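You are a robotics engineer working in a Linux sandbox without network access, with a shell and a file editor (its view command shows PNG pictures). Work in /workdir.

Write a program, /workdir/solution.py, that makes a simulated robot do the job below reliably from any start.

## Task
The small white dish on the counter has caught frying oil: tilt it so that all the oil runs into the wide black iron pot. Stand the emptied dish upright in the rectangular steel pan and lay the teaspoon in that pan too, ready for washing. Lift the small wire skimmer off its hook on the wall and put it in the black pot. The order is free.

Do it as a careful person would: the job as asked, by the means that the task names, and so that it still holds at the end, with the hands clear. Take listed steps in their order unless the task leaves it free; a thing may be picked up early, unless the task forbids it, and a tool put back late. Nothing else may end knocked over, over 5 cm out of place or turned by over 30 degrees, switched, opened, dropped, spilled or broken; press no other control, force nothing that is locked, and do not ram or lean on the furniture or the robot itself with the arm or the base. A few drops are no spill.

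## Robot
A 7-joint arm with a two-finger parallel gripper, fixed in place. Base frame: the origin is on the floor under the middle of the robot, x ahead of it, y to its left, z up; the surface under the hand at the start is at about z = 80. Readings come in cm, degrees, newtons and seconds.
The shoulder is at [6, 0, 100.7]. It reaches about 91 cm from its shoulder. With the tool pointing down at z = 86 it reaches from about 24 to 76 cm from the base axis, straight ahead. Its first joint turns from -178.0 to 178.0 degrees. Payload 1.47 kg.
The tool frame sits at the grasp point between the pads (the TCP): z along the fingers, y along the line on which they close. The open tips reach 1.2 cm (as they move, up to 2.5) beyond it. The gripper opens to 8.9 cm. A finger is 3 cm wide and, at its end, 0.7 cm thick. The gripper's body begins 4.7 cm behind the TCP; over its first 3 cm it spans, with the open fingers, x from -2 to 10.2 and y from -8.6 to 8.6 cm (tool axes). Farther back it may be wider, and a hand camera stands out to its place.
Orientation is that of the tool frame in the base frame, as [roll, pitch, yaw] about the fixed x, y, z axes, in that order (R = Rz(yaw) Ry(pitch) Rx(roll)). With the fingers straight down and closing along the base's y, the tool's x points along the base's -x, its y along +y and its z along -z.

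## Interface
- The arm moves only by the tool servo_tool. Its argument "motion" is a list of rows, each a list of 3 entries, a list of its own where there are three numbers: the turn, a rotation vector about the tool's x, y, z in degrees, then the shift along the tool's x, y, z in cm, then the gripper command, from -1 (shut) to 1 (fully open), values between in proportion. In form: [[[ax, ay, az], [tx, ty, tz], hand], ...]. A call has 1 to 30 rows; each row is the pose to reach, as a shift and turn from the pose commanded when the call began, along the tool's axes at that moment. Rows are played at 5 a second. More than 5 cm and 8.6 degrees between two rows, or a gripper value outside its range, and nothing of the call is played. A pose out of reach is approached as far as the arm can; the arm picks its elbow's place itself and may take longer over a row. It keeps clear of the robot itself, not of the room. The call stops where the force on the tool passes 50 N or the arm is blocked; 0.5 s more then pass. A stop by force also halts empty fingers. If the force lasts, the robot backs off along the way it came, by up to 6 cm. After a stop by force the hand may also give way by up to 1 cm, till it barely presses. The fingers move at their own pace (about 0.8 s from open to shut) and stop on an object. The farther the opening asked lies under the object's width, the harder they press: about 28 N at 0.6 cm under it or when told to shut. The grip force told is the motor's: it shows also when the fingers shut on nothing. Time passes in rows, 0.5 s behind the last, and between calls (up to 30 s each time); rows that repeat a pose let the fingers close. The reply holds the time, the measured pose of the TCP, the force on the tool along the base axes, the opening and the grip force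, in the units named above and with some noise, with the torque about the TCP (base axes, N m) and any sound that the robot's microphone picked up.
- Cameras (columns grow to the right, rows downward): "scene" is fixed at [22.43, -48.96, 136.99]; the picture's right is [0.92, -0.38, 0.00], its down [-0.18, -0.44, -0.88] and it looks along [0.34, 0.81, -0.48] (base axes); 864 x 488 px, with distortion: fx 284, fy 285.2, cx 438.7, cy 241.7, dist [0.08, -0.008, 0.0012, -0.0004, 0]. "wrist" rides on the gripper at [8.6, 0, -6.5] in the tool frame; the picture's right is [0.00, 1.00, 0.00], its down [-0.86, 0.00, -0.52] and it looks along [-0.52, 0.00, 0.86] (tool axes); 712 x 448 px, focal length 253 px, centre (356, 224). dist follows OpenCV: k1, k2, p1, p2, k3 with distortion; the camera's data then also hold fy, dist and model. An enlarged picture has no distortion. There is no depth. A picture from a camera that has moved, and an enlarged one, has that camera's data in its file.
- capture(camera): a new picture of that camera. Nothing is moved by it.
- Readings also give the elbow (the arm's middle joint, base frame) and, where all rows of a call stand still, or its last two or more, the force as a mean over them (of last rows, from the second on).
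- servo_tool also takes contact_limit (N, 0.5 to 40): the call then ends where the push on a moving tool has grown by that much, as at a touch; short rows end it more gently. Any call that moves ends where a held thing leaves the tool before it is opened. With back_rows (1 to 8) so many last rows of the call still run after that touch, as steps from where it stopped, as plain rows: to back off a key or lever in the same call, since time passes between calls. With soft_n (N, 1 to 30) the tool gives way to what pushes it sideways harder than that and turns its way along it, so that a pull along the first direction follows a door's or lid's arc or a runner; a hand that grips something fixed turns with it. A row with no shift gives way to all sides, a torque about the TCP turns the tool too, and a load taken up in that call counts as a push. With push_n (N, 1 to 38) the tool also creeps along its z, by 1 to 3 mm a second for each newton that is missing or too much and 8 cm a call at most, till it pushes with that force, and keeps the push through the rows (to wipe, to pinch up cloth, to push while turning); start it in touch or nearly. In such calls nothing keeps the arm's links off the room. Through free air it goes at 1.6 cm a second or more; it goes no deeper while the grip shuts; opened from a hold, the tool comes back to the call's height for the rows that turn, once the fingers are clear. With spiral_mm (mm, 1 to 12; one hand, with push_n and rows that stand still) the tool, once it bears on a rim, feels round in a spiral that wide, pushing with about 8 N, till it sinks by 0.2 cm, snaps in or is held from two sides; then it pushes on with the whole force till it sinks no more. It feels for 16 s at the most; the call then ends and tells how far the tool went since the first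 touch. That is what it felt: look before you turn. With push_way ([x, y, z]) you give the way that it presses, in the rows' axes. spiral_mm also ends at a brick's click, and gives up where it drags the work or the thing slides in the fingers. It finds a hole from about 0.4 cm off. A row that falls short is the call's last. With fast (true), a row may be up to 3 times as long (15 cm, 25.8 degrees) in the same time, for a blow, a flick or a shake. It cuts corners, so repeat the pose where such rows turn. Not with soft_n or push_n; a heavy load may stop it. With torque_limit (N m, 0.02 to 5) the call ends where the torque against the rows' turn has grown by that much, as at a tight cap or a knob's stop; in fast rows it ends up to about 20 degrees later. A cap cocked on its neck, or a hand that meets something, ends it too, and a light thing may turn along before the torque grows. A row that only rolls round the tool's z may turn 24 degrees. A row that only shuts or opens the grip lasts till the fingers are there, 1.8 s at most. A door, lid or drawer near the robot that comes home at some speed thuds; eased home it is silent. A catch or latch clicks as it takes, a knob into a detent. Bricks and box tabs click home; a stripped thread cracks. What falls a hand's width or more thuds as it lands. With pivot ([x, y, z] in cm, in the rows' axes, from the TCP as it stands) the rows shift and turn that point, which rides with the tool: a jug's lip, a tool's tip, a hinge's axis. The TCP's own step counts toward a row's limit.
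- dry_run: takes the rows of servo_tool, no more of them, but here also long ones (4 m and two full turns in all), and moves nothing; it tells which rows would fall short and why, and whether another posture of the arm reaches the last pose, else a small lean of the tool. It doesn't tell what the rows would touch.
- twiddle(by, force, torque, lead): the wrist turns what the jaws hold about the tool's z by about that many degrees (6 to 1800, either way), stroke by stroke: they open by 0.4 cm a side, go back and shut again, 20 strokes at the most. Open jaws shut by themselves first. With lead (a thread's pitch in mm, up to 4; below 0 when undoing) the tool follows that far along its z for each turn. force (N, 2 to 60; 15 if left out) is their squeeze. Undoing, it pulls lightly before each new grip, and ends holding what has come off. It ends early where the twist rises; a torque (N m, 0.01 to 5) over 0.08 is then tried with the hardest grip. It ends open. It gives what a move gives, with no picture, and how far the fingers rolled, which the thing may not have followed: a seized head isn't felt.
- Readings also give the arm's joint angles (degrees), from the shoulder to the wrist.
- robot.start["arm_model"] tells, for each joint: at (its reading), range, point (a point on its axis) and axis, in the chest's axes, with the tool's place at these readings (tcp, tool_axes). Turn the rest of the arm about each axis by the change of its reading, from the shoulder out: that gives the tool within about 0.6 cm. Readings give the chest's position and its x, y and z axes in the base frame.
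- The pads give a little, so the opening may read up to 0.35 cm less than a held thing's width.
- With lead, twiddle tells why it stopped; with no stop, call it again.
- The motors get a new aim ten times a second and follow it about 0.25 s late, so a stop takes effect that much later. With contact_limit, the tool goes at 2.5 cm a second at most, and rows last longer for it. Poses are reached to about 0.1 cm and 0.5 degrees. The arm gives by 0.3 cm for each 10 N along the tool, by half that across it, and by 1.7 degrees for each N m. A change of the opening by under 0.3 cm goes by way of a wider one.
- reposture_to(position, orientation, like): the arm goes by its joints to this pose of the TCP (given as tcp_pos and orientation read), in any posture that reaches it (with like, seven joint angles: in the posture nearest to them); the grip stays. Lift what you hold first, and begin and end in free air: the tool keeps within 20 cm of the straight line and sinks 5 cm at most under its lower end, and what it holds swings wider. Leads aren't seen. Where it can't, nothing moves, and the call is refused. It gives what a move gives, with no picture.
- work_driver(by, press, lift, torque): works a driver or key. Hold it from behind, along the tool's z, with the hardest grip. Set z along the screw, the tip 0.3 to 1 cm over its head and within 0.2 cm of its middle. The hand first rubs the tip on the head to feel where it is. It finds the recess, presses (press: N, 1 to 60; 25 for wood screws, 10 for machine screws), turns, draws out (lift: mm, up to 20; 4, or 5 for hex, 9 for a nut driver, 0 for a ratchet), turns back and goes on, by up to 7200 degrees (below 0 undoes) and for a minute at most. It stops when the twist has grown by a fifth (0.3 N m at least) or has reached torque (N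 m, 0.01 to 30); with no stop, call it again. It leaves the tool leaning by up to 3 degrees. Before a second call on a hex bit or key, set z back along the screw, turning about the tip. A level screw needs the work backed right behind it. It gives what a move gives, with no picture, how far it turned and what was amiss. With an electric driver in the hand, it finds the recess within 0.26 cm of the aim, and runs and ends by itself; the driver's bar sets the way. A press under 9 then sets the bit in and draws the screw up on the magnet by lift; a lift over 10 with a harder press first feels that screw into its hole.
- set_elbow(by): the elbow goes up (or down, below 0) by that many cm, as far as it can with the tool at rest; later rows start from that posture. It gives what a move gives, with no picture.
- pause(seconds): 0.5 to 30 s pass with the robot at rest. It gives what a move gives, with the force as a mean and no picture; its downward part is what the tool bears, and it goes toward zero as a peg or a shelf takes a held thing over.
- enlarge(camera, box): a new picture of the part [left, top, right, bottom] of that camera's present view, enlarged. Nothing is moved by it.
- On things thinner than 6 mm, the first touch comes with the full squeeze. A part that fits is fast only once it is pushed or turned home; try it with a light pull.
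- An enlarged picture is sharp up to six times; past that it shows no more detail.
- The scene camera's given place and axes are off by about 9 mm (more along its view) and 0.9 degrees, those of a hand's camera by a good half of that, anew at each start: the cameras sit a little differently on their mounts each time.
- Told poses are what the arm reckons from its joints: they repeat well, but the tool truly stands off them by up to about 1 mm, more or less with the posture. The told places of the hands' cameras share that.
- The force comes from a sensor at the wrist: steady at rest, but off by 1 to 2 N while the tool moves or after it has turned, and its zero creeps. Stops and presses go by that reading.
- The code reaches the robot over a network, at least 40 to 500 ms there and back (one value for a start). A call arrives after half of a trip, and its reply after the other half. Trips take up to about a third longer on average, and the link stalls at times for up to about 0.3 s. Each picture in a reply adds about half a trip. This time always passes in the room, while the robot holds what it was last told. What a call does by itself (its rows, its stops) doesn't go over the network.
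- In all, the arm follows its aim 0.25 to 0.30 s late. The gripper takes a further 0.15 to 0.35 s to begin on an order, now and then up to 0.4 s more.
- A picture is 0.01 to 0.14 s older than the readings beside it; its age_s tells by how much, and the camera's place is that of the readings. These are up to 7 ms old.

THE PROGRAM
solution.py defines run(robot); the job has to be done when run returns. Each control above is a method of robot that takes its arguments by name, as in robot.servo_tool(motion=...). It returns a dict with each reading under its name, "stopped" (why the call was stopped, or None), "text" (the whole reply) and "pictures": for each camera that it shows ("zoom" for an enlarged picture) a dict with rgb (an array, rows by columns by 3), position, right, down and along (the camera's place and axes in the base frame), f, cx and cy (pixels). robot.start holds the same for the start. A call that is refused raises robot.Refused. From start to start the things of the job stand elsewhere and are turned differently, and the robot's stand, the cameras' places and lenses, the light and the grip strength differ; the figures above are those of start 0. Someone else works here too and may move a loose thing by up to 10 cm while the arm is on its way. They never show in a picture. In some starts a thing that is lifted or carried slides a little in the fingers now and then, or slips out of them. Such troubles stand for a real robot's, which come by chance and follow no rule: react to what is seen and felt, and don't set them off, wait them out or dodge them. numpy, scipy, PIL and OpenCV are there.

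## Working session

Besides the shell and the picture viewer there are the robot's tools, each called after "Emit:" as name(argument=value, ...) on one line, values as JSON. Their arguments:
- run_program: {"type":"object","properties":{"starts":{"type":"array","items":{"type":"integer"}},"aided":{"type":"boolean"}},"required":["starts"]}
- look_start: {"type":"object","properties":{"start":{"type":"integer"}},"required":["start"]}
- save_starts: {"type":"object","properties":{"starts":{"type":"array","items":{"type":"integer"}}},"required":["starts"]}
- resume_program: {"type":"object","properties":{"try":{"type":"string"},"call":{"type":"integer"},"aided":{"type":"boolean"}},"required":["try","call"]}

Start 0 reads:
time_s: 0.0
tcp_pos: [32.46, -3.66, 122.87]
orientation: [179.9, -0.2, -179.9]
contact_force: [0.0, 0.0, 0.0]
moment: [0.0, 0.0, 0.0]
gripper_width: 8.88
gripper_force: 0.0
joint angles: [-90.5, -49.0, 32.7, 97.5, 29.0, 123.2, 129.1]
elbow: [9.01, 19.2, 123.21]
chest position: [-0.02, 0.01, 100.69]
chest axes: [[1.0, 0.0, 0.0], [0.0, 1.0, 0.0], [0.0, 0.0, 1.0]]
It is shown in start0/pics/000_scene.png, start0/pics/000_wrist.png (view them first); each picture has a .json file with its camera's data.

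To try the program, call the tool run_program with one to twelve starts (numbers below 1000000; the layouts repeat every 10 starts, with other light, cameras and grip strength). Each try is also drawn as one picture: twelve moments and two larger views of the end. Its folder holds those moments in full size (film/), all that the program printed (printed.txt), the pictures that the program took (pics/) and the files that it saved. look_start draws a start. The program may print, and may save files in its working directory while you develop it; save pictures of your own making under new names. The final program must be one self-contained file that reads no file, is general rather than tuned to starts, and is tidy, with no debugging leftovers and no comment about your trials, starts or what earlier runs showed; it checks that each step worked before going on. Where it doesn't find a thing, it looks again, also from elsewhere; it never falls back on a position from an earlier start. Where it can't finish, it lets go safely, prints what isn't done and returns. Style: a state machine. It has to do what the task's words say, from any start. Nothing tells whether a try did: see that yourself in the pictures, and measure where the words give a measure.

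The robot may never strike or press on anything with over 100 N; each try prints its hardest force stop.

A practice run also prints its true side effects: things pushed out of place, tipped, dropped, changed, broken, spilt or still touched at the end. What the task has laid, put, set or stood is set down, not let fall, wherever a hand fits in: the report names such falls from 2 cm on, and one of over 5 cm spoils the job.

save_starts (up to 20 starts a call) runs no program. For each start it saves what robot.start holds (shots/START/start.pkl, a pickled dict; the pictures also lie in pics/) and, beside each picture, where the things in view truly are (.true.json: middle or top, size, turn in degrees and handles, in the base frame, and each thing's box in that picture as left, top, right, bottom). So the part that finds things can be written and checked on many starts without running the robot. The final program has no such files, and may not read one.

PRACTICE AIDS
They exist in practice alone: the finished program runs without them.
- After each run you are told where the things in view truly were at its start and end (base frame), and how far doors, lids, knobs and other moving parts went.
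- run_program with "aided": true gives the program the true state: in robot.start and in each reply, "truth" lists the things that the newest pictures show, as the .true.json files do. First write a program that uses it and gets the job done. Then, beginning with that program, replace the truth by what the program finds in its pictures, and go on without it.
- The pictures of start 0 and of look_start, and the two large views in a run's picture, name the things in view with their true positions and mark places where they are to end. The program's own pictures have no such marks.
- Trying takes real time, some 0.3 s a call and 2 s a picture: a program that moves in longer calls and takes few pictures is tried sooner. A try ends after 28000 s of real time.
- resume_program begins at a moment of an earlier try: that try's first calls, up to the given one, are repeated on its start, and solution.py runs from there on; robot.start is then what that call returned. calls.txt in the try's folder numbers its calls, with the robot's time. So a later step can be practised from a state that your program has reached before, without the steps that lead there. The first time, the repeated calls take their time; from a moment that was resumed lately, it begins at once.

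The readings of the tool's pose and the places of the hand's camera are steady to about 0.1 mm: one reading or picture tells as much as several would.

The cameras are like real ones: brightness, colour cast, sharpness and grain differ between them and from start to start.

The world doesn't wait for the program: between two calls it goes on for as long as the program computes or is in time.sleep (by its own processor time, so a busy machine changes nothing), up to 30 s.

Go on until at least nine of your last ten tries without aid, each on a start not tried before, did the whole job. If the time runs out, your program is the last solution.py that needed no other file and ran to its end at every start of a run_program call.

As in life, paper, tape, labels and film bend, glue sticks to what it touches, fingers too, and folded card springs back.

```bash
cd /workdir; ls -laR . | head -50; cat start0/pics/*.json; nproc; python3 -c "import cv2, scipy, numpy; print(cv2.__version__, scipy.__version__, numpy.__version__)"; pip list 2>/dev/null
```

```text
.:
total 16
drwxr-xr-x  4 agent agent 4096 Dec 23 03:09 .
drwxr-xr-x 22 root  root  4096 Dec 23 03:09 ..
drwxr-xr-x  2 agent agent 4096 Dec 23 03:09 pics
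drwxr-xr-x  3 agent agent 4096 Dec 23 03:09 start0

./pics:
total 8
drwxr-xr-x 2 agent agent 4096 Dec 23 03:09 .
drwxr-xr-x 4 agent agent 4096 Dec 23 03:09 ..

./start0:
total 12
drwxr-xr-x 3 agent agent 4096 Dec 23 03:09 .
drwxr-xr-x 4 agent agent 4096 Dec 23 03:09 ..
drwxr-xr-x 2 agent agent 4096 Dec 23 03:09 pics

./start0/pics:
total 976
drwxr-xr-x 2 agent agent   4096 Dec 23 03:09 .
drwxr-xr-x 3 agent agent   4096 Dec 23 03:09 ..
-rw-r--r-- 1 agent agent    271 Jan  1  1970 000_scene.json
-rw-r--r-- 1 agent agent 542683 Jan  1  1970 000_scene.png
-rw-r--r-- 1 agent agent    193 Jan  1  1970 000_wrist.json
-rw-r--r-- 1 agent agent 434471 Jan  1  1970 000_wrist.png
{"position": [22.43, -48.96, 136.99], "right": [0.9241, -0.382, 0.0], "down": [-0.1837, -0.4443, -0.8769], "along": [0.335, 0.8104, -0.4807], "f": 284.0, "cx": 438.7, "cy": 241.7, "fy": 285.2, "dist": [0.08, -0.008, 0.0012, -0.0004, 0], "model": "radial", "age_s": 0.076}{"position": [23.94, -3.62, 129.29], "right": [-0.0005, 1.0, 0.0001], "down": [0.8573, 0.0003, 0.5148], "along": [0.5148, 0.0003, -0.8573], "f": 252.7, "cx": 356.0, "cy": 224.0, "age_s": 0.024}2
4.12.0 1.16.1 2.3.5
```

View /workdir/start0/pics/000_scene.png

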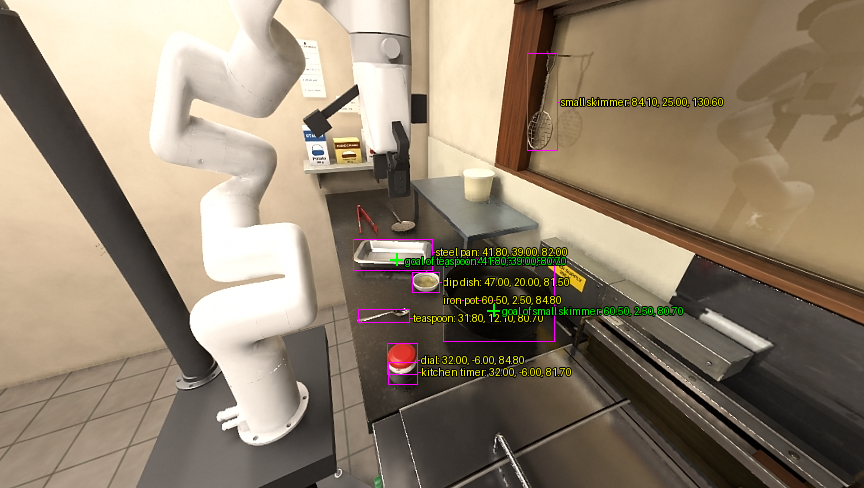

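View /workdir/start0/pics/000_wrist.png

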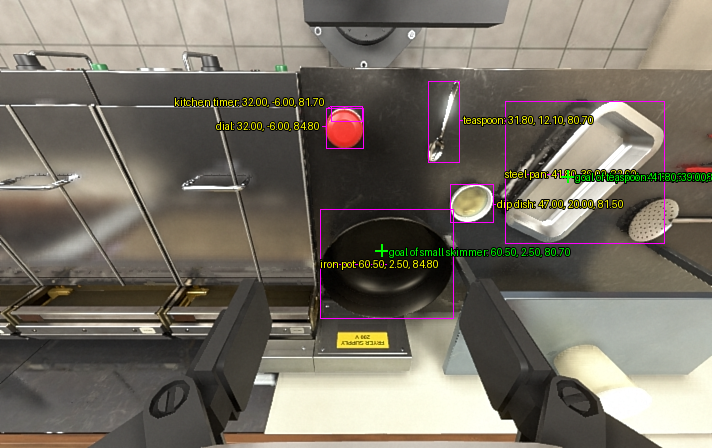

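Emit:
save_starts(starts=[0,1,2,3,4,5,6,7,8,9,10,11,12,13,14,15,16,17,18,19])

```text
shots/0: start.pkl, pics/000_scene.true.json, pics/000_wrist.true.json
shots/1: start.pkl, pics/000_scene.true.json, pics/000_wrist.true.json
shots/2: start.pkl, pics/000_scene.true.json, pics/000_wrist.true.json
shots/3: start.pkl, pics/000_scene.true.json, pics/000_wrist.true.json
shots/4: start.pkl, pics/000_scene.true.json, pics/000_wrist.true.json
shots/5: start.pkl, pics/000_scene.true.json, pics/000_wrist.true.json
shots/6: start.pkl, pics/000_scene.true.json, pics/000_wrist.true.json
shots/7: start.pkl, pics/000_scene.true.json, pics/000_wrist.true.json
shots/8: start.pkl, pics/000_scene.true.json, pics/000_wrist.true.json
shots/9: start.pkl, pics/000_scene.true.json, pics/000_wrist.true.json
shots/10: start.pkl, pics/000_scene.true.json, pics/000_wrist.true.json
shots/11: start.pkl, pics/000_scene.true.json, pics/000_wrist.true.json
shots/12: start.pkl, pics/000_scene.true.json, pics/000_wrist.true.json
shots/13: start.pkl, pics/000_scene.true.json, pics/000_wrist.true.json
shots/14: start.pkl, pics/000_scene.true.json, pics/000_wrist.true.json
shots/15: start.pkl, pics/000_scene.true.json, pics/000_wrist.true.json
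shots/16: start.pkl, pics/000_scene.true.json, pics/000_wrist.true.json
shots/17: start.pkl, pics/000_scene.true.json, pics/000_wrist.true.json
shots/18: start.pkl, pics/000_scene.true.json, pics/000_wrist.true.json
shots/19: start.pkl, pics/000_scene.true.json, pics/000_wrist.true.json
```

```bash
cd /workdir; ls shots/0 shots/0/pics; cat shots/0/pics/*.true.json; python3 -c "
import pickle
d=pickle.load(open('shots/0/start.pkl','rb'))
for k,v in d.items():
    if k=='pictures':
        for c,p in v.items(): print(c,{a:(b if a!='rgb' else b.shape) for a,b in p.items()})
    else: print(k,repr(v))
"
```

```text
shots/0:
pics
start.pkl

shots/0/pics:
000_scene.json
000_scene.png
000_scene.true.json
000_wrist.json
000_wrist.png
000_wrist.true.json
{"time_s": 0.0, "things": [{"name": "dip dish", "centre": [47.0, 20.0, 81.5], "size": [8.5, 8.3, 3.0], "yaw": -90.0, "tilt": 0, "foot_top_z": [80.0, 83.0], "box": [412, 272, 439, 292]}, {"name": "iron pot", "centre": [60.5, 2.5, 84.8], "size": [28.0, 27.3, 9.6], "yaw": 0.0, "tilt": 0, "foot_top_z": [80.0, 89.6], "box": [443, 258, 554, 341]}, {"name": "steel pan", "centre": [41.8, 39.0, 82.0], "size": [26.5, 16.2, 4.0], "yaw": -25.0, "tilt": 0, "foot_top_z": [80.0, 84.0], "box": [353, 239, 432, 270]}, {"name": "teaspoon", "centre": [31.8, 12.1, 80.7], "size": [14.0, 2.9, 1.4], "yaw": -10.0, "tilt": 0, "foot_top_z": [80.0, 81.4], "handles": [[29.9, 12.4, 80.7]], "box": [358, 309, 409, 322]}, {"name": "small skimmer", "centre": [84.1, 25.0, 130.6], "size": [10.9, 1.6, 24.0], "yaw": -90.0, "tilt": 0, "foot_top_z": [118.6, 142.6], "box": [527, 53, 557, 150]}, {"name": "dial", "centre": [32.0, -6.0, 84.8], "moves": "turns", "axis": [0.0, 0.0, -1.0], "pivot": [32.0, -6.0, 83.9], "now": 0.0, "shut_open": [0.0, 355.0], "box": [387, 343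, 417, 374]}, {"name": "kitchen timer", "centre": [32.0, -6.0, 81.7], "size": [6.2, 6.2, 3.4], "yaw": -90.0, "tilt": 0, "foot_top_z": [80.0, 83.4], "box": [388, 362, 417, 384]}]}{"time_s": 0.0, "things": [{"name": "dip dish", "centre": [47.0, 20.0, 81.5], "size": [8.5, 8.3, 3.0], "yaw": -90.0, "tilt": 0, "foot_top_z": [80.0, 83.0], "box": [450, 184, 493, 222]}, {"name": "iron pot", "centre": [60.5, 2.5, 84.8], "size": [28.0, 27.3, 9.6], "yaw": 0.0, "tilt": 0, "foot_top_z": [80.0, 89.6], "box": [320, 209, 453, 318]}, {"name": "steel pan", "centre": [41.8, 39.0, 82.0], "size": [26.5, 16.2, 4.0], "yaw": -25.0, "tilt": 0, "foot_top_z": [80.0, 84.0], "box": [505, 101, 664, 243]}, {"name": "teaspoon", "centre": [31.8, 12.1, 80.7], "size": [14.0, 2.9, 1.4], "yaw": -10.0, "tilt": 0, "foot_top_z": [80.0, 81.4], "handles": [[29.9, 12.4, 80.7]], "box": [428, 81, 459, 162]}, {"name": "small skimmer", "centre": [84.1, 25.0, 130.6], "size": [10.9, 1.6, 24.0], "yaw": -90.0, "tilt": 0, "foot_top_z": [118.6, 142.6]}, {"name": "dial", "centre": [32.0, -6.0, 84.8], "moves": "turns", "axis": [0.0, 0.0, -1.0], "pivot": [32.0, -6.0, 83.9], "now": 0.0, "shut_open": [0.0, 355.0], "box": [326, 108, 363, 148]}, {"name": "kitchen timer", "centre": [32.0, -6.0, 81.7], "size": [6.2, 6.2, 3.4], "yaw": -90.0, "tilt": 0, "foot_top_z": [80.0, 83.4], "box": [331, 106, 362, 121]}]}stopped None
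text 'time_s: 0.0\ntcp_pos: [32.46, -3.66, 122.87]\norientation: [179.9, -0.2, -179.9]\ncontact_force: [0.0, 0.0, 0.0]\nmoment: [0.0, 0.0, 0.0]\ngripper_width: 8.88\ngripper_force: 0.0\njoint angles: [-90.5, -49.0, 32.7, 97.5, 29.0, 123.2, 129.1]\nelbow: [9.01, 19.2, 123.21]\nchest position: [-0.02, 0.01, 100.69]\nchest axes: [[1.0, 0.0, 0.0], [0.0, 1.0, 0.0], [0.0, 0.0, 1.0]]'
time_s 0.0
tcp_pos [32.46, -3.66, 122.87]
orientation [179.9, -0.2, -179.9]
contact_force [0.0, 0.0, 0.0]
moment [0.0, 0.0, 0.0]
gripper_width 8.88
gripper_force 0.0
joint angles [-90.5, -49.0, 32.7, 97.5, 29.0, 123.2, 129.1]
elbow [9.01, 19.2, 123.21]
chest position [-0.02, 0.01, 100.69]
chest axes [[1.0, 0.0, 0.0], [0.0, 1.0, 0.0], [0.0, 0.0, 1.0]]
scene {'position': array([ 22.43, -48.96, 136.99]), 'right': array([ 0.9241, -0.382 ,  0.    ]), 'down': array([-0.1837, -0.4443, -0.8769]), 'along': array([ 0.335 ,  0.8104, -0.4807]), 'f': 284.0, 'cx': 438.7, 'cy': 241.7, 'fy': 285.2, 'dist': array([ 0.08  , -0.008 ,  0.0012, -0.0004,  0.    ]), 'model': 'radial', 'age_s': 0.076, 'rgb': (488, 864, 3)}
wrist {'position': array([ 23.94,  -3.62, 129.29]), 'right': array([-5.e-04,  1.e+00,  1.e-04]), 'down': array([8.573e-01, 3.000e-04, 5.148e-01]), 'along': array([ 5.148e-01,  3.000e-04, -8.573e-01]), 'f': 252.7, 'cx': 356.0, 'cy': 224.0, 'age_s': 0.024, 'rgb': (448, 712, 3)}
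arm_model {'at': [-90.48, -49.04, 32.7, 97.5, 29.01, 123.16, 129.11], 'range': [[-175.0, 175.0], [-116.0, 118.0], [-175.0, 175.0], [-3.0, 181.0], [-175.0, 175.0], [-95.0, 178.0], [-175.0, 175.0]], 'point': [[6.0, 0.0, 0.0], [6.0, 0.0, 0.0], [6.18, 22.13, 19.21], [9.0, 19.21, 22.54], [27.75, 2.19, 46.87], [27.75, 2.19, 46.87], [32.52, -3.69, 37.15]], 'axis': [[0.0, 0.0, 1.0], [1.0, -0.0083, 0.0], [0.0063, 0.7551, 0.6555], [0.8444, 0.3472, -0.408], [0.5303, -0.6499, 0.5445], [0.7754, 0.6315, -0.0014], [-0.0029, 0.0013, -1.0]], 'slides': [False, False, False, False, False, False, False], 'tcp': [32.47, -3.67, 22.17], 'tool_axes': [[-1.0, -0.001, 0.0029], [-0.001, 1.0, 0.0013], [-0.0029, 0.0013, -1.0]]}
```

```bash
cd /workdir; python3 -c "
import pickle,json
for s in range(20):
    d=pickle.load(open(f'shots/{s}/start.pkl','rb'))
    t=json.load(open(f'shots/{s}/pics/000_scene.true.json'))
    print('==',s,d['tcp_pos'],d['orientation'],d['joint angles'],d['chest position'],d['pictures']['scene']['position'],d['pictures']['scene']['f'],d['pictures']['wrist']['f'], d['pictures']['wrist'].get('dist'))
    for x in t['things']:
        if x['name']!='dial': print('   ',x['name'],x['centre'],x['size'],x['yaw'],x['tilt'],x['foot_top_z'],x.get('handles'))
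"
python3 -c "
from PIL import Image
for cam in ['scene','wrist']:
    for k in range(2):
        ims=[Image.open(f'/workdir/shots/{s}/pics/000_{cam}.png') for s in range(k*6,k*6+6)]
        w,h=ims[0].size
        M=Image.new('RGB',(2*w,3*h))
        for i,im in enumerate(ims): M.paste(im,((i%2)*w,(i//2)*h))
        M.save(f'/tmp/m_{cam}{k}.png')
"
```

```text
== 0 [32.46, -3.66, 122.87] [179.9, -0.2, -179.9] [-90.5, -49.0, 32.7, 97.5, 29.0, 123.2, 129.1] [-0.02, 0.01, 100.69] [ 22.43 -48.96 136.99] 284.0 252.7 None
    dip dish [47.0, 20.0, 81.5] [8.5, 8.3, 3.0] -90.0 0 [80.0, 83.0] None
    iron pot [60.5, 2.5, 84.8] [28.0, 27.3, 9.6] 0.0 0 [80.0, 89.6] None
    steel pan [41.8, 39.0, 82.0] [26.5, 16.2, 4.0] -25.0 0 [80.0, 84.0] None
    teaspoon [31.8, 12.1, 80.7] [14.0, 2.9, 1.4] -10.0 0 [80.0, 81.4] [[29.9, 12.4, 80.7]]
    small skimmer [84.1, 25.0, 130.6] [10.9, 1.6, 24.0] -90.0 0 [118.6, 142.6] None
    kitchen timer [32.0, -6.0, 81.7] [6.2, 6.2, 3.4] -90.0 0 [80.0, 83.4] None
== 1 [32.05, 6.07, 122.89] [-180.0, 0.0, 180.0] [53.9, -34.8, -21.2, 100.1, -12.9, 112.4, -148.7] [-0.01, 0.01, 100.71] [  5.39 -49.02 136.88] 306.1 252.7 None
    dip dish [35.3, -0.8, 81.5] [8.5, 8.3, 3.0] 5.0 0 [80.0, 83.0] None
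    iron pot [62.2, -4.7, 84.8] [28.0, 27.3, 9.6] 156.0 0 [80.0, 89.6] None
    steel pan [51.8, 31.2, 82.0] [26.5, 16.2, 4.0] 90.0 0 [80.0, 84.0] None
    teaspoon [26.0, 21.9, 80.7] [14.0, 2.9, 1.4] -70.0 0 [80.0, 81.4] [[25.3, 23.7, 80.7]]
    small skimmer [84.1, 15.0, 130.6] [10.9, 1.6, 24.0] -90.0 0 [118.6, 142.6] None
== 2 [32.33, -4.6, 122.95] [-180.0, 0.0, 180.0] [90.6, -57.7, -31.5, 95.4, -36.3, 131.8, -133.7] [-0.01, 0.02, 100.7] [ 21.99 -48.9  136.94] 336.1 252.7 None
    dip dish [27.2, 7.3, 81.5] [8.5, 8.3, 3.0] -126.0 0 [80.0, 83.0] None
    iron pot [60.5, -2.5, 84.8] [28.0, 27.3, 9.6] 0.0 0 [80.0, 89.6] None
    steel pan [48.9, 37.6, 82.0] [26.5, 16.2, 4.0] -13.0 0 [80.0, 84.0] None
    teaspoon [28.2, 21.7, 80.7] [14.0, 2.9, 1.4] 107.0 0 [80.0, 81.4] [[28.8, 19.8, 80.7]]
    small skimmer [84.1, 20.0, 130.6] [10.9, 1.6, 24.0] -90.0 0 [118.6, 142.6] None
    kitchen timer [32.0, -11.0, 81.7] [6.2, 6.2, 3.4] -90.0 0 [80.0, 83.4] None
== 3 [32.57, 2.7, 122.92] [179.9, 0.0, -179.9] [72.1, -42.3, -30.1, 98.8, -22.3, 117.5, -142.0] [-0.01, 0.0, 100.7] [ 22.09 -48.93 136.91] 344.1 252.7 None
    dip dish [47.0, 5.0, 81.5] [8.5, 8.3, 3.0] -90.0 0 [80.0, 83.0] None
    iron pot [60.5, -12.5, 84.8] [28.0, 27.3, 9.6] 0.0 0 [80.0, 89.6] None
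    steel pan [37.6, 24.6, 82.0] [26.5, 16.2, 4.0] -1.0 0 [80.0, 84.0] None
    teaspoon [28.4, -3.9, 80.7] [14.0, 2.9, 1.4] 20.0 1 [80.0, 81.4] [[26.6, -4.6, 80.7]]
    small skimmer [84.1, 10.0, 130.6] [10.9, 1.6, 24.0] -90.0 0 [118.6, 142.6] None
== 4 [32.15, 5.42, 122.91] [179.9, -0.1, -179.9] [102.1, -52.9, -32.6, 96.7, -32.3, 126.6, -119.8] [0.0, 0.0, 100.69] [  5.71  64.24 136.86] 332.5 252.7 None
    dip dish [47.0, 10.0, 81.5] [8.5, 8.3, 3.0] -90.0 0 [80.0, 83.0] None
    iron pot [60.5, -7.5, 84.8] [28.0, 27.3, 9.6] 0.0 0 [80.0, 89.6] None
    steel pan [34.8, 30.2, 82.0] [26.5, 16.2, 4.0] 39.0 0 [80.0, 84.0] None
    teaspoon [30.2, 2.9, 80.7] [14.0, 2.9, 1.4] -170.0 0 [80.0, 81.4] [[32.1, 3.2, 80.7]]
    small skimmer [84.1, 15.0, 130.6] [10.9, 1.6, 24.0] -90.0 0 [118.6, 142.6] None
== 5 [32.52, 3.06, 122.95] [180.0, 0.0, -180.0] [72.5, -42.1, -30.0, 98.8, -22.2, 117.4, -141.4] [-0.03, 0.0, 100.68] [  5.03  63.98 152.84] 254.1 252.7 None
    dip dish [58.7, 8.4, 81.5] [8.5, 8.3, 3.0] 104.0 0 [80.0, 83.0] None
    iron pot [65.5, -12.5, 84.8] [28.0, 27.3, 9.6] 0.0 0 [80.0, 89.6] None
    steel pan [49.5, 29.7, 82.0] [26.5, 16.2, 4.0] -3.0 0 [80.0, 84.0] None
    teaspoon [33.6, -7.7, 80.7] [14.0, 2.9, 1.4] 79.0 0 [80.0, 81.4] [[33.2, -9.6, 80.7]]
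    small skimmer [89.1, 10.0, 130.6] [10.9, 1.6, 24.0] -90.0 0 [118.6, 142.6] None
== 6 [32.69, 1.26, 122.94] [180.0, 0.0, -180.0] [-86.7, -52.4, 32.6, 96.8, 31.9, 126.1, 134.8] [0.03, -0.0, 100.71] [  5.67 -64.3  152.75] 345.0 252.7 None
    dip dish [40.8, -12.8, 81.5] [8.5, 8.3, 3.0] 8.0 0 [80.0, 83.0] None
    iron pot [41.0, -44.5, 84.8] [28.0, 27.3, 9.6] -45.0 0 [80.0, 89.6] None
    steel pan [51.9, 3.5, 82.0] [26.5, 16.2, 4.0] 145.0 0 [80.0, 84.0] None
    teaspoon [29.5, -19.7, 80.7] [14.0, 2.9, 1.4] 176.0 0 [80.0, 81.4] [[31.4, -19.8, 80.7]]
    small skimmer [73.6, -45.4, 130.6] [10.9, 1.6, 24.0] -135.0 0 [118.6, 142.6] None
== 7 [32.61, 2.45, 122.9] [180.0, 0.0, -180.0] [71.8, -42.4, -30.2, 98.8, -22.5, 117.6, -142.3] [-0.01, -0.02, 100.71] [ 23.07 -64.52 137.1 ] 248.5 252.7 None
    dip dish [52.0, 5.0, 81.5] [8.5, 8.3, 3.0] -90.0 0 [80.0, 83.0] None
    iron pot [65.5, -12.5, 84.8] [28.0, 27.3, 9.6] 0.0 0 [80.0, 89.6] None
    steel pan [46.7, 23.9, 82.0] [26.5, 16.2, 4.0] 0.0 0 [80.0, 84.0] None
    teaspoon [34.2, -1.8, 80.7] [14.0, 2.9, 1.4] 179.0 0 [80.0, 81.4] [[36.1, -1.8, 80.7]]
    small skimmer [89.1, 10.0, 130.6] [10.9, 1.6, 24.0] -90.0 0 [118.6, 142.6] None
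== 8 [31.6, 7.47, 122.93] [-179.9, -0.1, 180.0] [81.7, -42.0, -29.9, 98.9, -22.1, 117.4, -131.8] [0.01, 0.01, 100.69] [ 22.34 -49.05 152.81] 295.1 252.7 None
    dip dish [47.0, 15.0, 81.5] [8.5, 8.3, 3.0] -90.0 0 [80.0, 83.0] None
    iron pot [60.5, -2.5, 84.8] [28.0, 27.3, 9.6] 0.0 0 [80.0, 89.6] None
    steel pan [35.0, 32.1, 82.0] [26.5, 16.2, 4.0] -171.0 0 [80.0, 84.0] None
    teaspoon [31.6, 9.8, 80.7] [14.0, 2.9, 1.4] -147.0 0 [80.0, 81.4] [[33.2, 10.9, 80.7]]
    small skimmer [84.1, 20.0, 130.6] [10.9, 1.6, 24.0] -90.0 0 [118.6, 142.6] None
== 9 [31.95, 6.22, 122.95] [180.0, 0.0, 180.0] [54.0, -34.8, -21.0, 100.0, -12.8, 112.4, -148.4] [0.01, 0.01, 100.69] [ 40.52 -49.32 152.65] 323.1 252.7 None
    dip dish [55.9, 25.4, 81.5] [8.5, 8.3, 3.0] -2.0 0 [80.0, 83.0] None
    iron pot [60.5, -7.5, 84.8] [28.0, 27.3, 9.6] 0.0 0 [80.0, 89.6] None
    steel pan [35.7, 26.7, 82.0] [26.5, 16.2, 4.0] 5.0 0 [80.0, 84.0] None
    teaspoon [36.5, 8.2, 80.7] [14.0, 2.9, 1.4] 60.0 0 [80.0, 81.4] [[35.5, 6.5, 80.7]]
    small skimmer [84.1, 15.0, 130.6] [10.9, 1.6, 24.0] -90.0 0 [118.6, 142.6] None
== 10 [32.45, -3.67, 122.94] [-180.0, 0.0, 180.0] [-90.5, -49.1, 32.6, 97.5, 29.1, 123.1, 129.1] [0.01, -0.01, 100.7] [  5.88 -49.2  153.13] 311.3 252.7 None
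    dip dish [47.0, 20.0, 81.5] [8.5, 8.3, 3.0] -90.0 0 [80.0, 83.0] None
    iron pot [60.5, 2.5, 84.8] [28.0, 27.3, 9.6] 0.0 0 [80.0, 89.6] None
    steel pan [41.8, 39.0, 82.0] [26.5, 16.2, 4.0] -25.0 0 [80.0, 84.0] None
    teaspoon [31.8, 12.1, 80.7] [14.0, 2.9, 1.4] -10.0 0 [80.0, 81.4] [[29.9, 12.4, 80.7]]
    small skimmer [84.1, 25.0, 130.6] [10.9, 1.6, 24.0] -90.0 0 [118.6, 142.6] None
    kitchen timer [32.0, -6.0, 81.7] [6.2, 6.2, 3.4] -90.0 0 [80.0, 83.4] None
== 11 [31.99, 6.01, 122.93] [179.8, -0.1, 179.8] [53.9, -34.9, -21.2, 100.0, -12.8, 112.5, -148.5] [0.01, 0.01, 100.7] [  5.77  49.4  152.78] 286.0 252.7 None
    dip dish [35.3, -0.8, 81.5] [8.5, 8.3, 3.0] 5.0 0 [80.0, 83.0] None
    iron pot [62.2, -4.7, 84.8] [28.0, 27.3, 9.6] 156.0 0 [80.0, 89.6] None
    steel pan [51.8, 31.2, 82.0] [26.5, 16.2, 4.0] 90.0 0 [80.0, 84.0] None
    teaspoon [26.0, 21.9, 80.7] [14.0, 2.9, 1.4] -70.0 0 [80.0, 81.4] [[25.3, 23.7, 80.7]]
    small skimmer [84.1, 15.0, 130.6] [10.9, 1.6, 24.0] -90.0 0 [118.6, 142.6] None
== 12 [32.28, -4.57, 123.01] [179.9, 0.1, 179.9] [90.6, -57.7, -31.5, 95.4, -36.4, 131.8, -133.6] [-0.01, -0.01, 100.69] [ 21.89 -48.91 136.94] 294.7 252.7 None
    dip dish [27.2, 7.3, 81.5] [8.5, 8.3, 3.0] -126.0 0 [80.0, 83.0] None
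    iron pot [60.5, -2.5, 84.8] [28.0, 27.3, 9.6] 0.0 0 [80.0, 89.6] None
    steel pan [48.9, 37.6, 82.0] [26.5, 16.2, 4.0] -13.0 0 [80.0, 84.0] None
    teaspoon [28.2, 21.7, 80.7] [14.0, 2.9, 1.4] 107.0 0 [80.0, 81.4] [[28.8, 19.8, 80.7]]
    small skimmer [84.1, 20.0, 130.6] [10.9, 1.6, 24.0] -90.0 0 [118.6, 142.6] None
    kitchen timer [32.0, -11.0, 81.7] [6.2, 6.2, 3.4] -90.0 0 [80.0, 83.4] None
== 13 [32.56, 2.67, 122.96] [180.0, 0.0, 179.9] [72.0, -42.3, -30.1, 98.7, -22.4, 117.6, -141.9] [0.01, -0.01, 100.71] [ 22.13 -48.91 136.94] 325.5 252.7 None
    dip dish [47.0, 5.0, 81.5] [8.5, 8.3, 3.0] -90.0 0 [80.0, 83.0] None
    iron pot [60.5, -12.5, 84.8] [28.0, 27.3, 9.6] 0.0 0 [80.0, 89.6] None
    steel pan [37.6, 24.6, 82.0] [26.5, 16.2, 4.0] -1.0 0 [80.0, 84.0] None
    teaspoon [28.4, -3.9, 80.7] [14.0, 2.9, 1.4] 20.0 1 [80.0, 81.4] [[26.6, -4.6, 80.7]]
    small skimmer [84.1, 10.0, 130.6] [10.9, 1.6, 24.0] -90.0 0 [118.6, 142.6] None
== 14 [32.13, 5.47, 122.95] [-180.0, 0.0, 180.0] [102.1, -52.8, -32.6, 96.7, -32.3, 126.6, -119.7] [-0.01, -0.02, 100.7] [  5.8   64.33 136.85] 311.8 252.7 None
    dip dish [47.0, 10.0, 81.5] [8.5, 8.3, 3.0] -90.0 0 [80.0, 83.0] None
    iron pot [60.5, -7.5, 84.8] [28.0, 27.3, 9.6] 0.0 0 [80.0, 89.6] None
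    steel pan [34.8, 30.2, 82.0] [26.5, 16.2, 4.0] 39.0 0 [80.0, 84.0] None
    teaspoon [30.2, 2.9, 80.7] [14.0, 2.9, 1.4] -170.0 0 [80.0, 81.4] [[32.1, 3.2, 80.7]]
    small skimmer [84.1, 15.0, 130.6] [10.9, 1.6, 24.0] -90.0 0 [118.6, 142.6] None
== 15 [32.54, 3.02, 122.95] [180.0, 0.0, -180.0] [72.5, -42.1, -30.0, 98.8, -22.2, 117.4, -141.4] [0.01, 0.01, 100.71] [ 22.87  49.45 136.85] 299.6 252.7 None
    dip dish [58.7, 8.4, 81.5] [8.5, 8.3, 3.0] 104.0 0 [80.0, 83.0] None
    iron pot [65.5, -12.5, 84.8] [28.0, 27.3, 9.6] 0.0 0 [80.0, 89.6] None
    steel pan [49.5, 29.7, 82.0] [26.5, 16.2, 4.0] -3.0 0 [80.0, 84.0] None
    teaspoon [33.6, -7.7, 80.7] [14.0, 2.9, 1.4] 79.0 0 [80.0, 81.4] [[33.2, -9.6, 80.7]]
    small skimmer [89.1, 10.0, 130.6] [10.9, 1.6, 24.0] -90.0 0 [118.6, 142.6] None
== 16 [32.69, 1.19, 122.93] [179.9, 0.0, 180.0] [-86.8, -52.3, 32.6, 96.8, 31.9, 126.2, 134.7] [0.01, -0.01, 100.7] [ 21.79  48.96 136.9 ] 321.9 252.7 None
    dip dish [40.8, -12.8, 81.5] [8.5, 8.3, 3.0] 8.0 0 [80.0, 83.0] None
    iron pot [41.0, -44.5, 84.8] [28.0, 27.3, 9.6] -45.0 0 [80.0, 89.6] None
    steel pan [51.9, 3.5, 82.0] [26.5, 16.2, 4.0] 145.0 0 [80.0, 84.0] None
    teaspoon [29.5, -19.7, 80.7] [14.0, 2.9, 1.4] 176.0 0 [80.0, 81.4] [[31.4, -19.8, 80.7]]
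    small skimmer [73.6, -45.4, 130.6] [10.9, 1.6, 24.0] -135.0 0 [118.6, 142.6] None
== 17 [32.6, 2.45, 122.93] [-180.0, 0.0, 180.0] [71.8, -42.4, -30.1, 98.8, -22.5, 117.6, -142.3] [0.0, -0.01, 100.71] [  5.72  64.12 137.03] 380.1 252.7 None
    dip dish [52.0, 5.0, 81.5] [8.5, 8.3, 3.0] -90.0 0 [80.0, 83.0] None
    iron pot [65.5, -12.5, 84.8] [28.0, 27.3, 9.6] 0.0 0 [80.0, 89.6] None
    steel pan [46.7, 23.9, 82.0] [26.5, 16.2, 4.0] 0.0 0 [80.0, 84.0] None
    teaspoon [34.2, -1.8, 80.7] [14.0, 2.9, 1.4] 179.0 0 [80.0, 81.4] [[36.1, -1.8, 80.7]]
    small skimmer [89.1, 10.0, 130.6] [10.9, 1.6, 24.0] -90.0 0 [118.6, 142.6] None
== 18 [31.64, 7.53, 122.9] [-180.0, -0.1, -179.9] [81.9, -42.0, -30.0, 98.9, -22.0, 117.3, -131.9] [-0.02, -0.01, 100.69] [ 22.33 -48.89 137.06] 344.1 252.7 None
    dip dish [47.0, 15.0, 81.5] [8.5, 8.3, 3.0] -90.0 0 [80.0, 83.0] None
    iron pot [60.5, -2.5, 84.8] [28.0, 27.3, 9.6] 0.0 0 [80.0, 89.6] None
    steel pan [35.0, 32.1, 82.0] [26.5, 16.2, 4.0] -171.0 0 [80.0, 84.0] None
    teaspoon [31.6, 9.8, 80.7] [14.0, 2.9, 1.4] -147.0 0 [80.0, 81.4] [[33.2, 10.9, 80.7]]
    small skimmer [84.1, 20.0, 130.6] [10.9, 1.6, 24.0] -90.0 0 [118.6, 142.6] None
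== 19 [31.96, 6.28, 122.89] [180.0, 0.0, -179.9] [54.1, -34.8, -21.0, 100.1, -12.8, 112.4, -148.4] [-0.0, 0.01, 100.68] [  6.09 -49.67 137.02] 276.7 252.7 None
    dip dish [55.9, 25.4, 81.5] [8.5, 8.3, 3.0] -2.0 0 [80.0, 83.0] None
    iron pot [60.5, -7.5, 84.8] [28.0, 27.3, 9.6] 0.0 0 [80.0, 89.6] None
    steel pan [35.7, 26.7, 82.0] [26.5, 16.2, 4.0] 5.0 0 [80.0, 84.0] None
    teaspoon [36.5, 8.2, 80.7] [14.0, 2.9, 1.4] 60.0 0 [80.0, 81.4] [[35.5, 6.5, 80.7]]
    small skimmer [84.1, 15.0, 130.6] [10.9, 1.6, 24.0] -90.0 0 [118.6, 142.6] None
```

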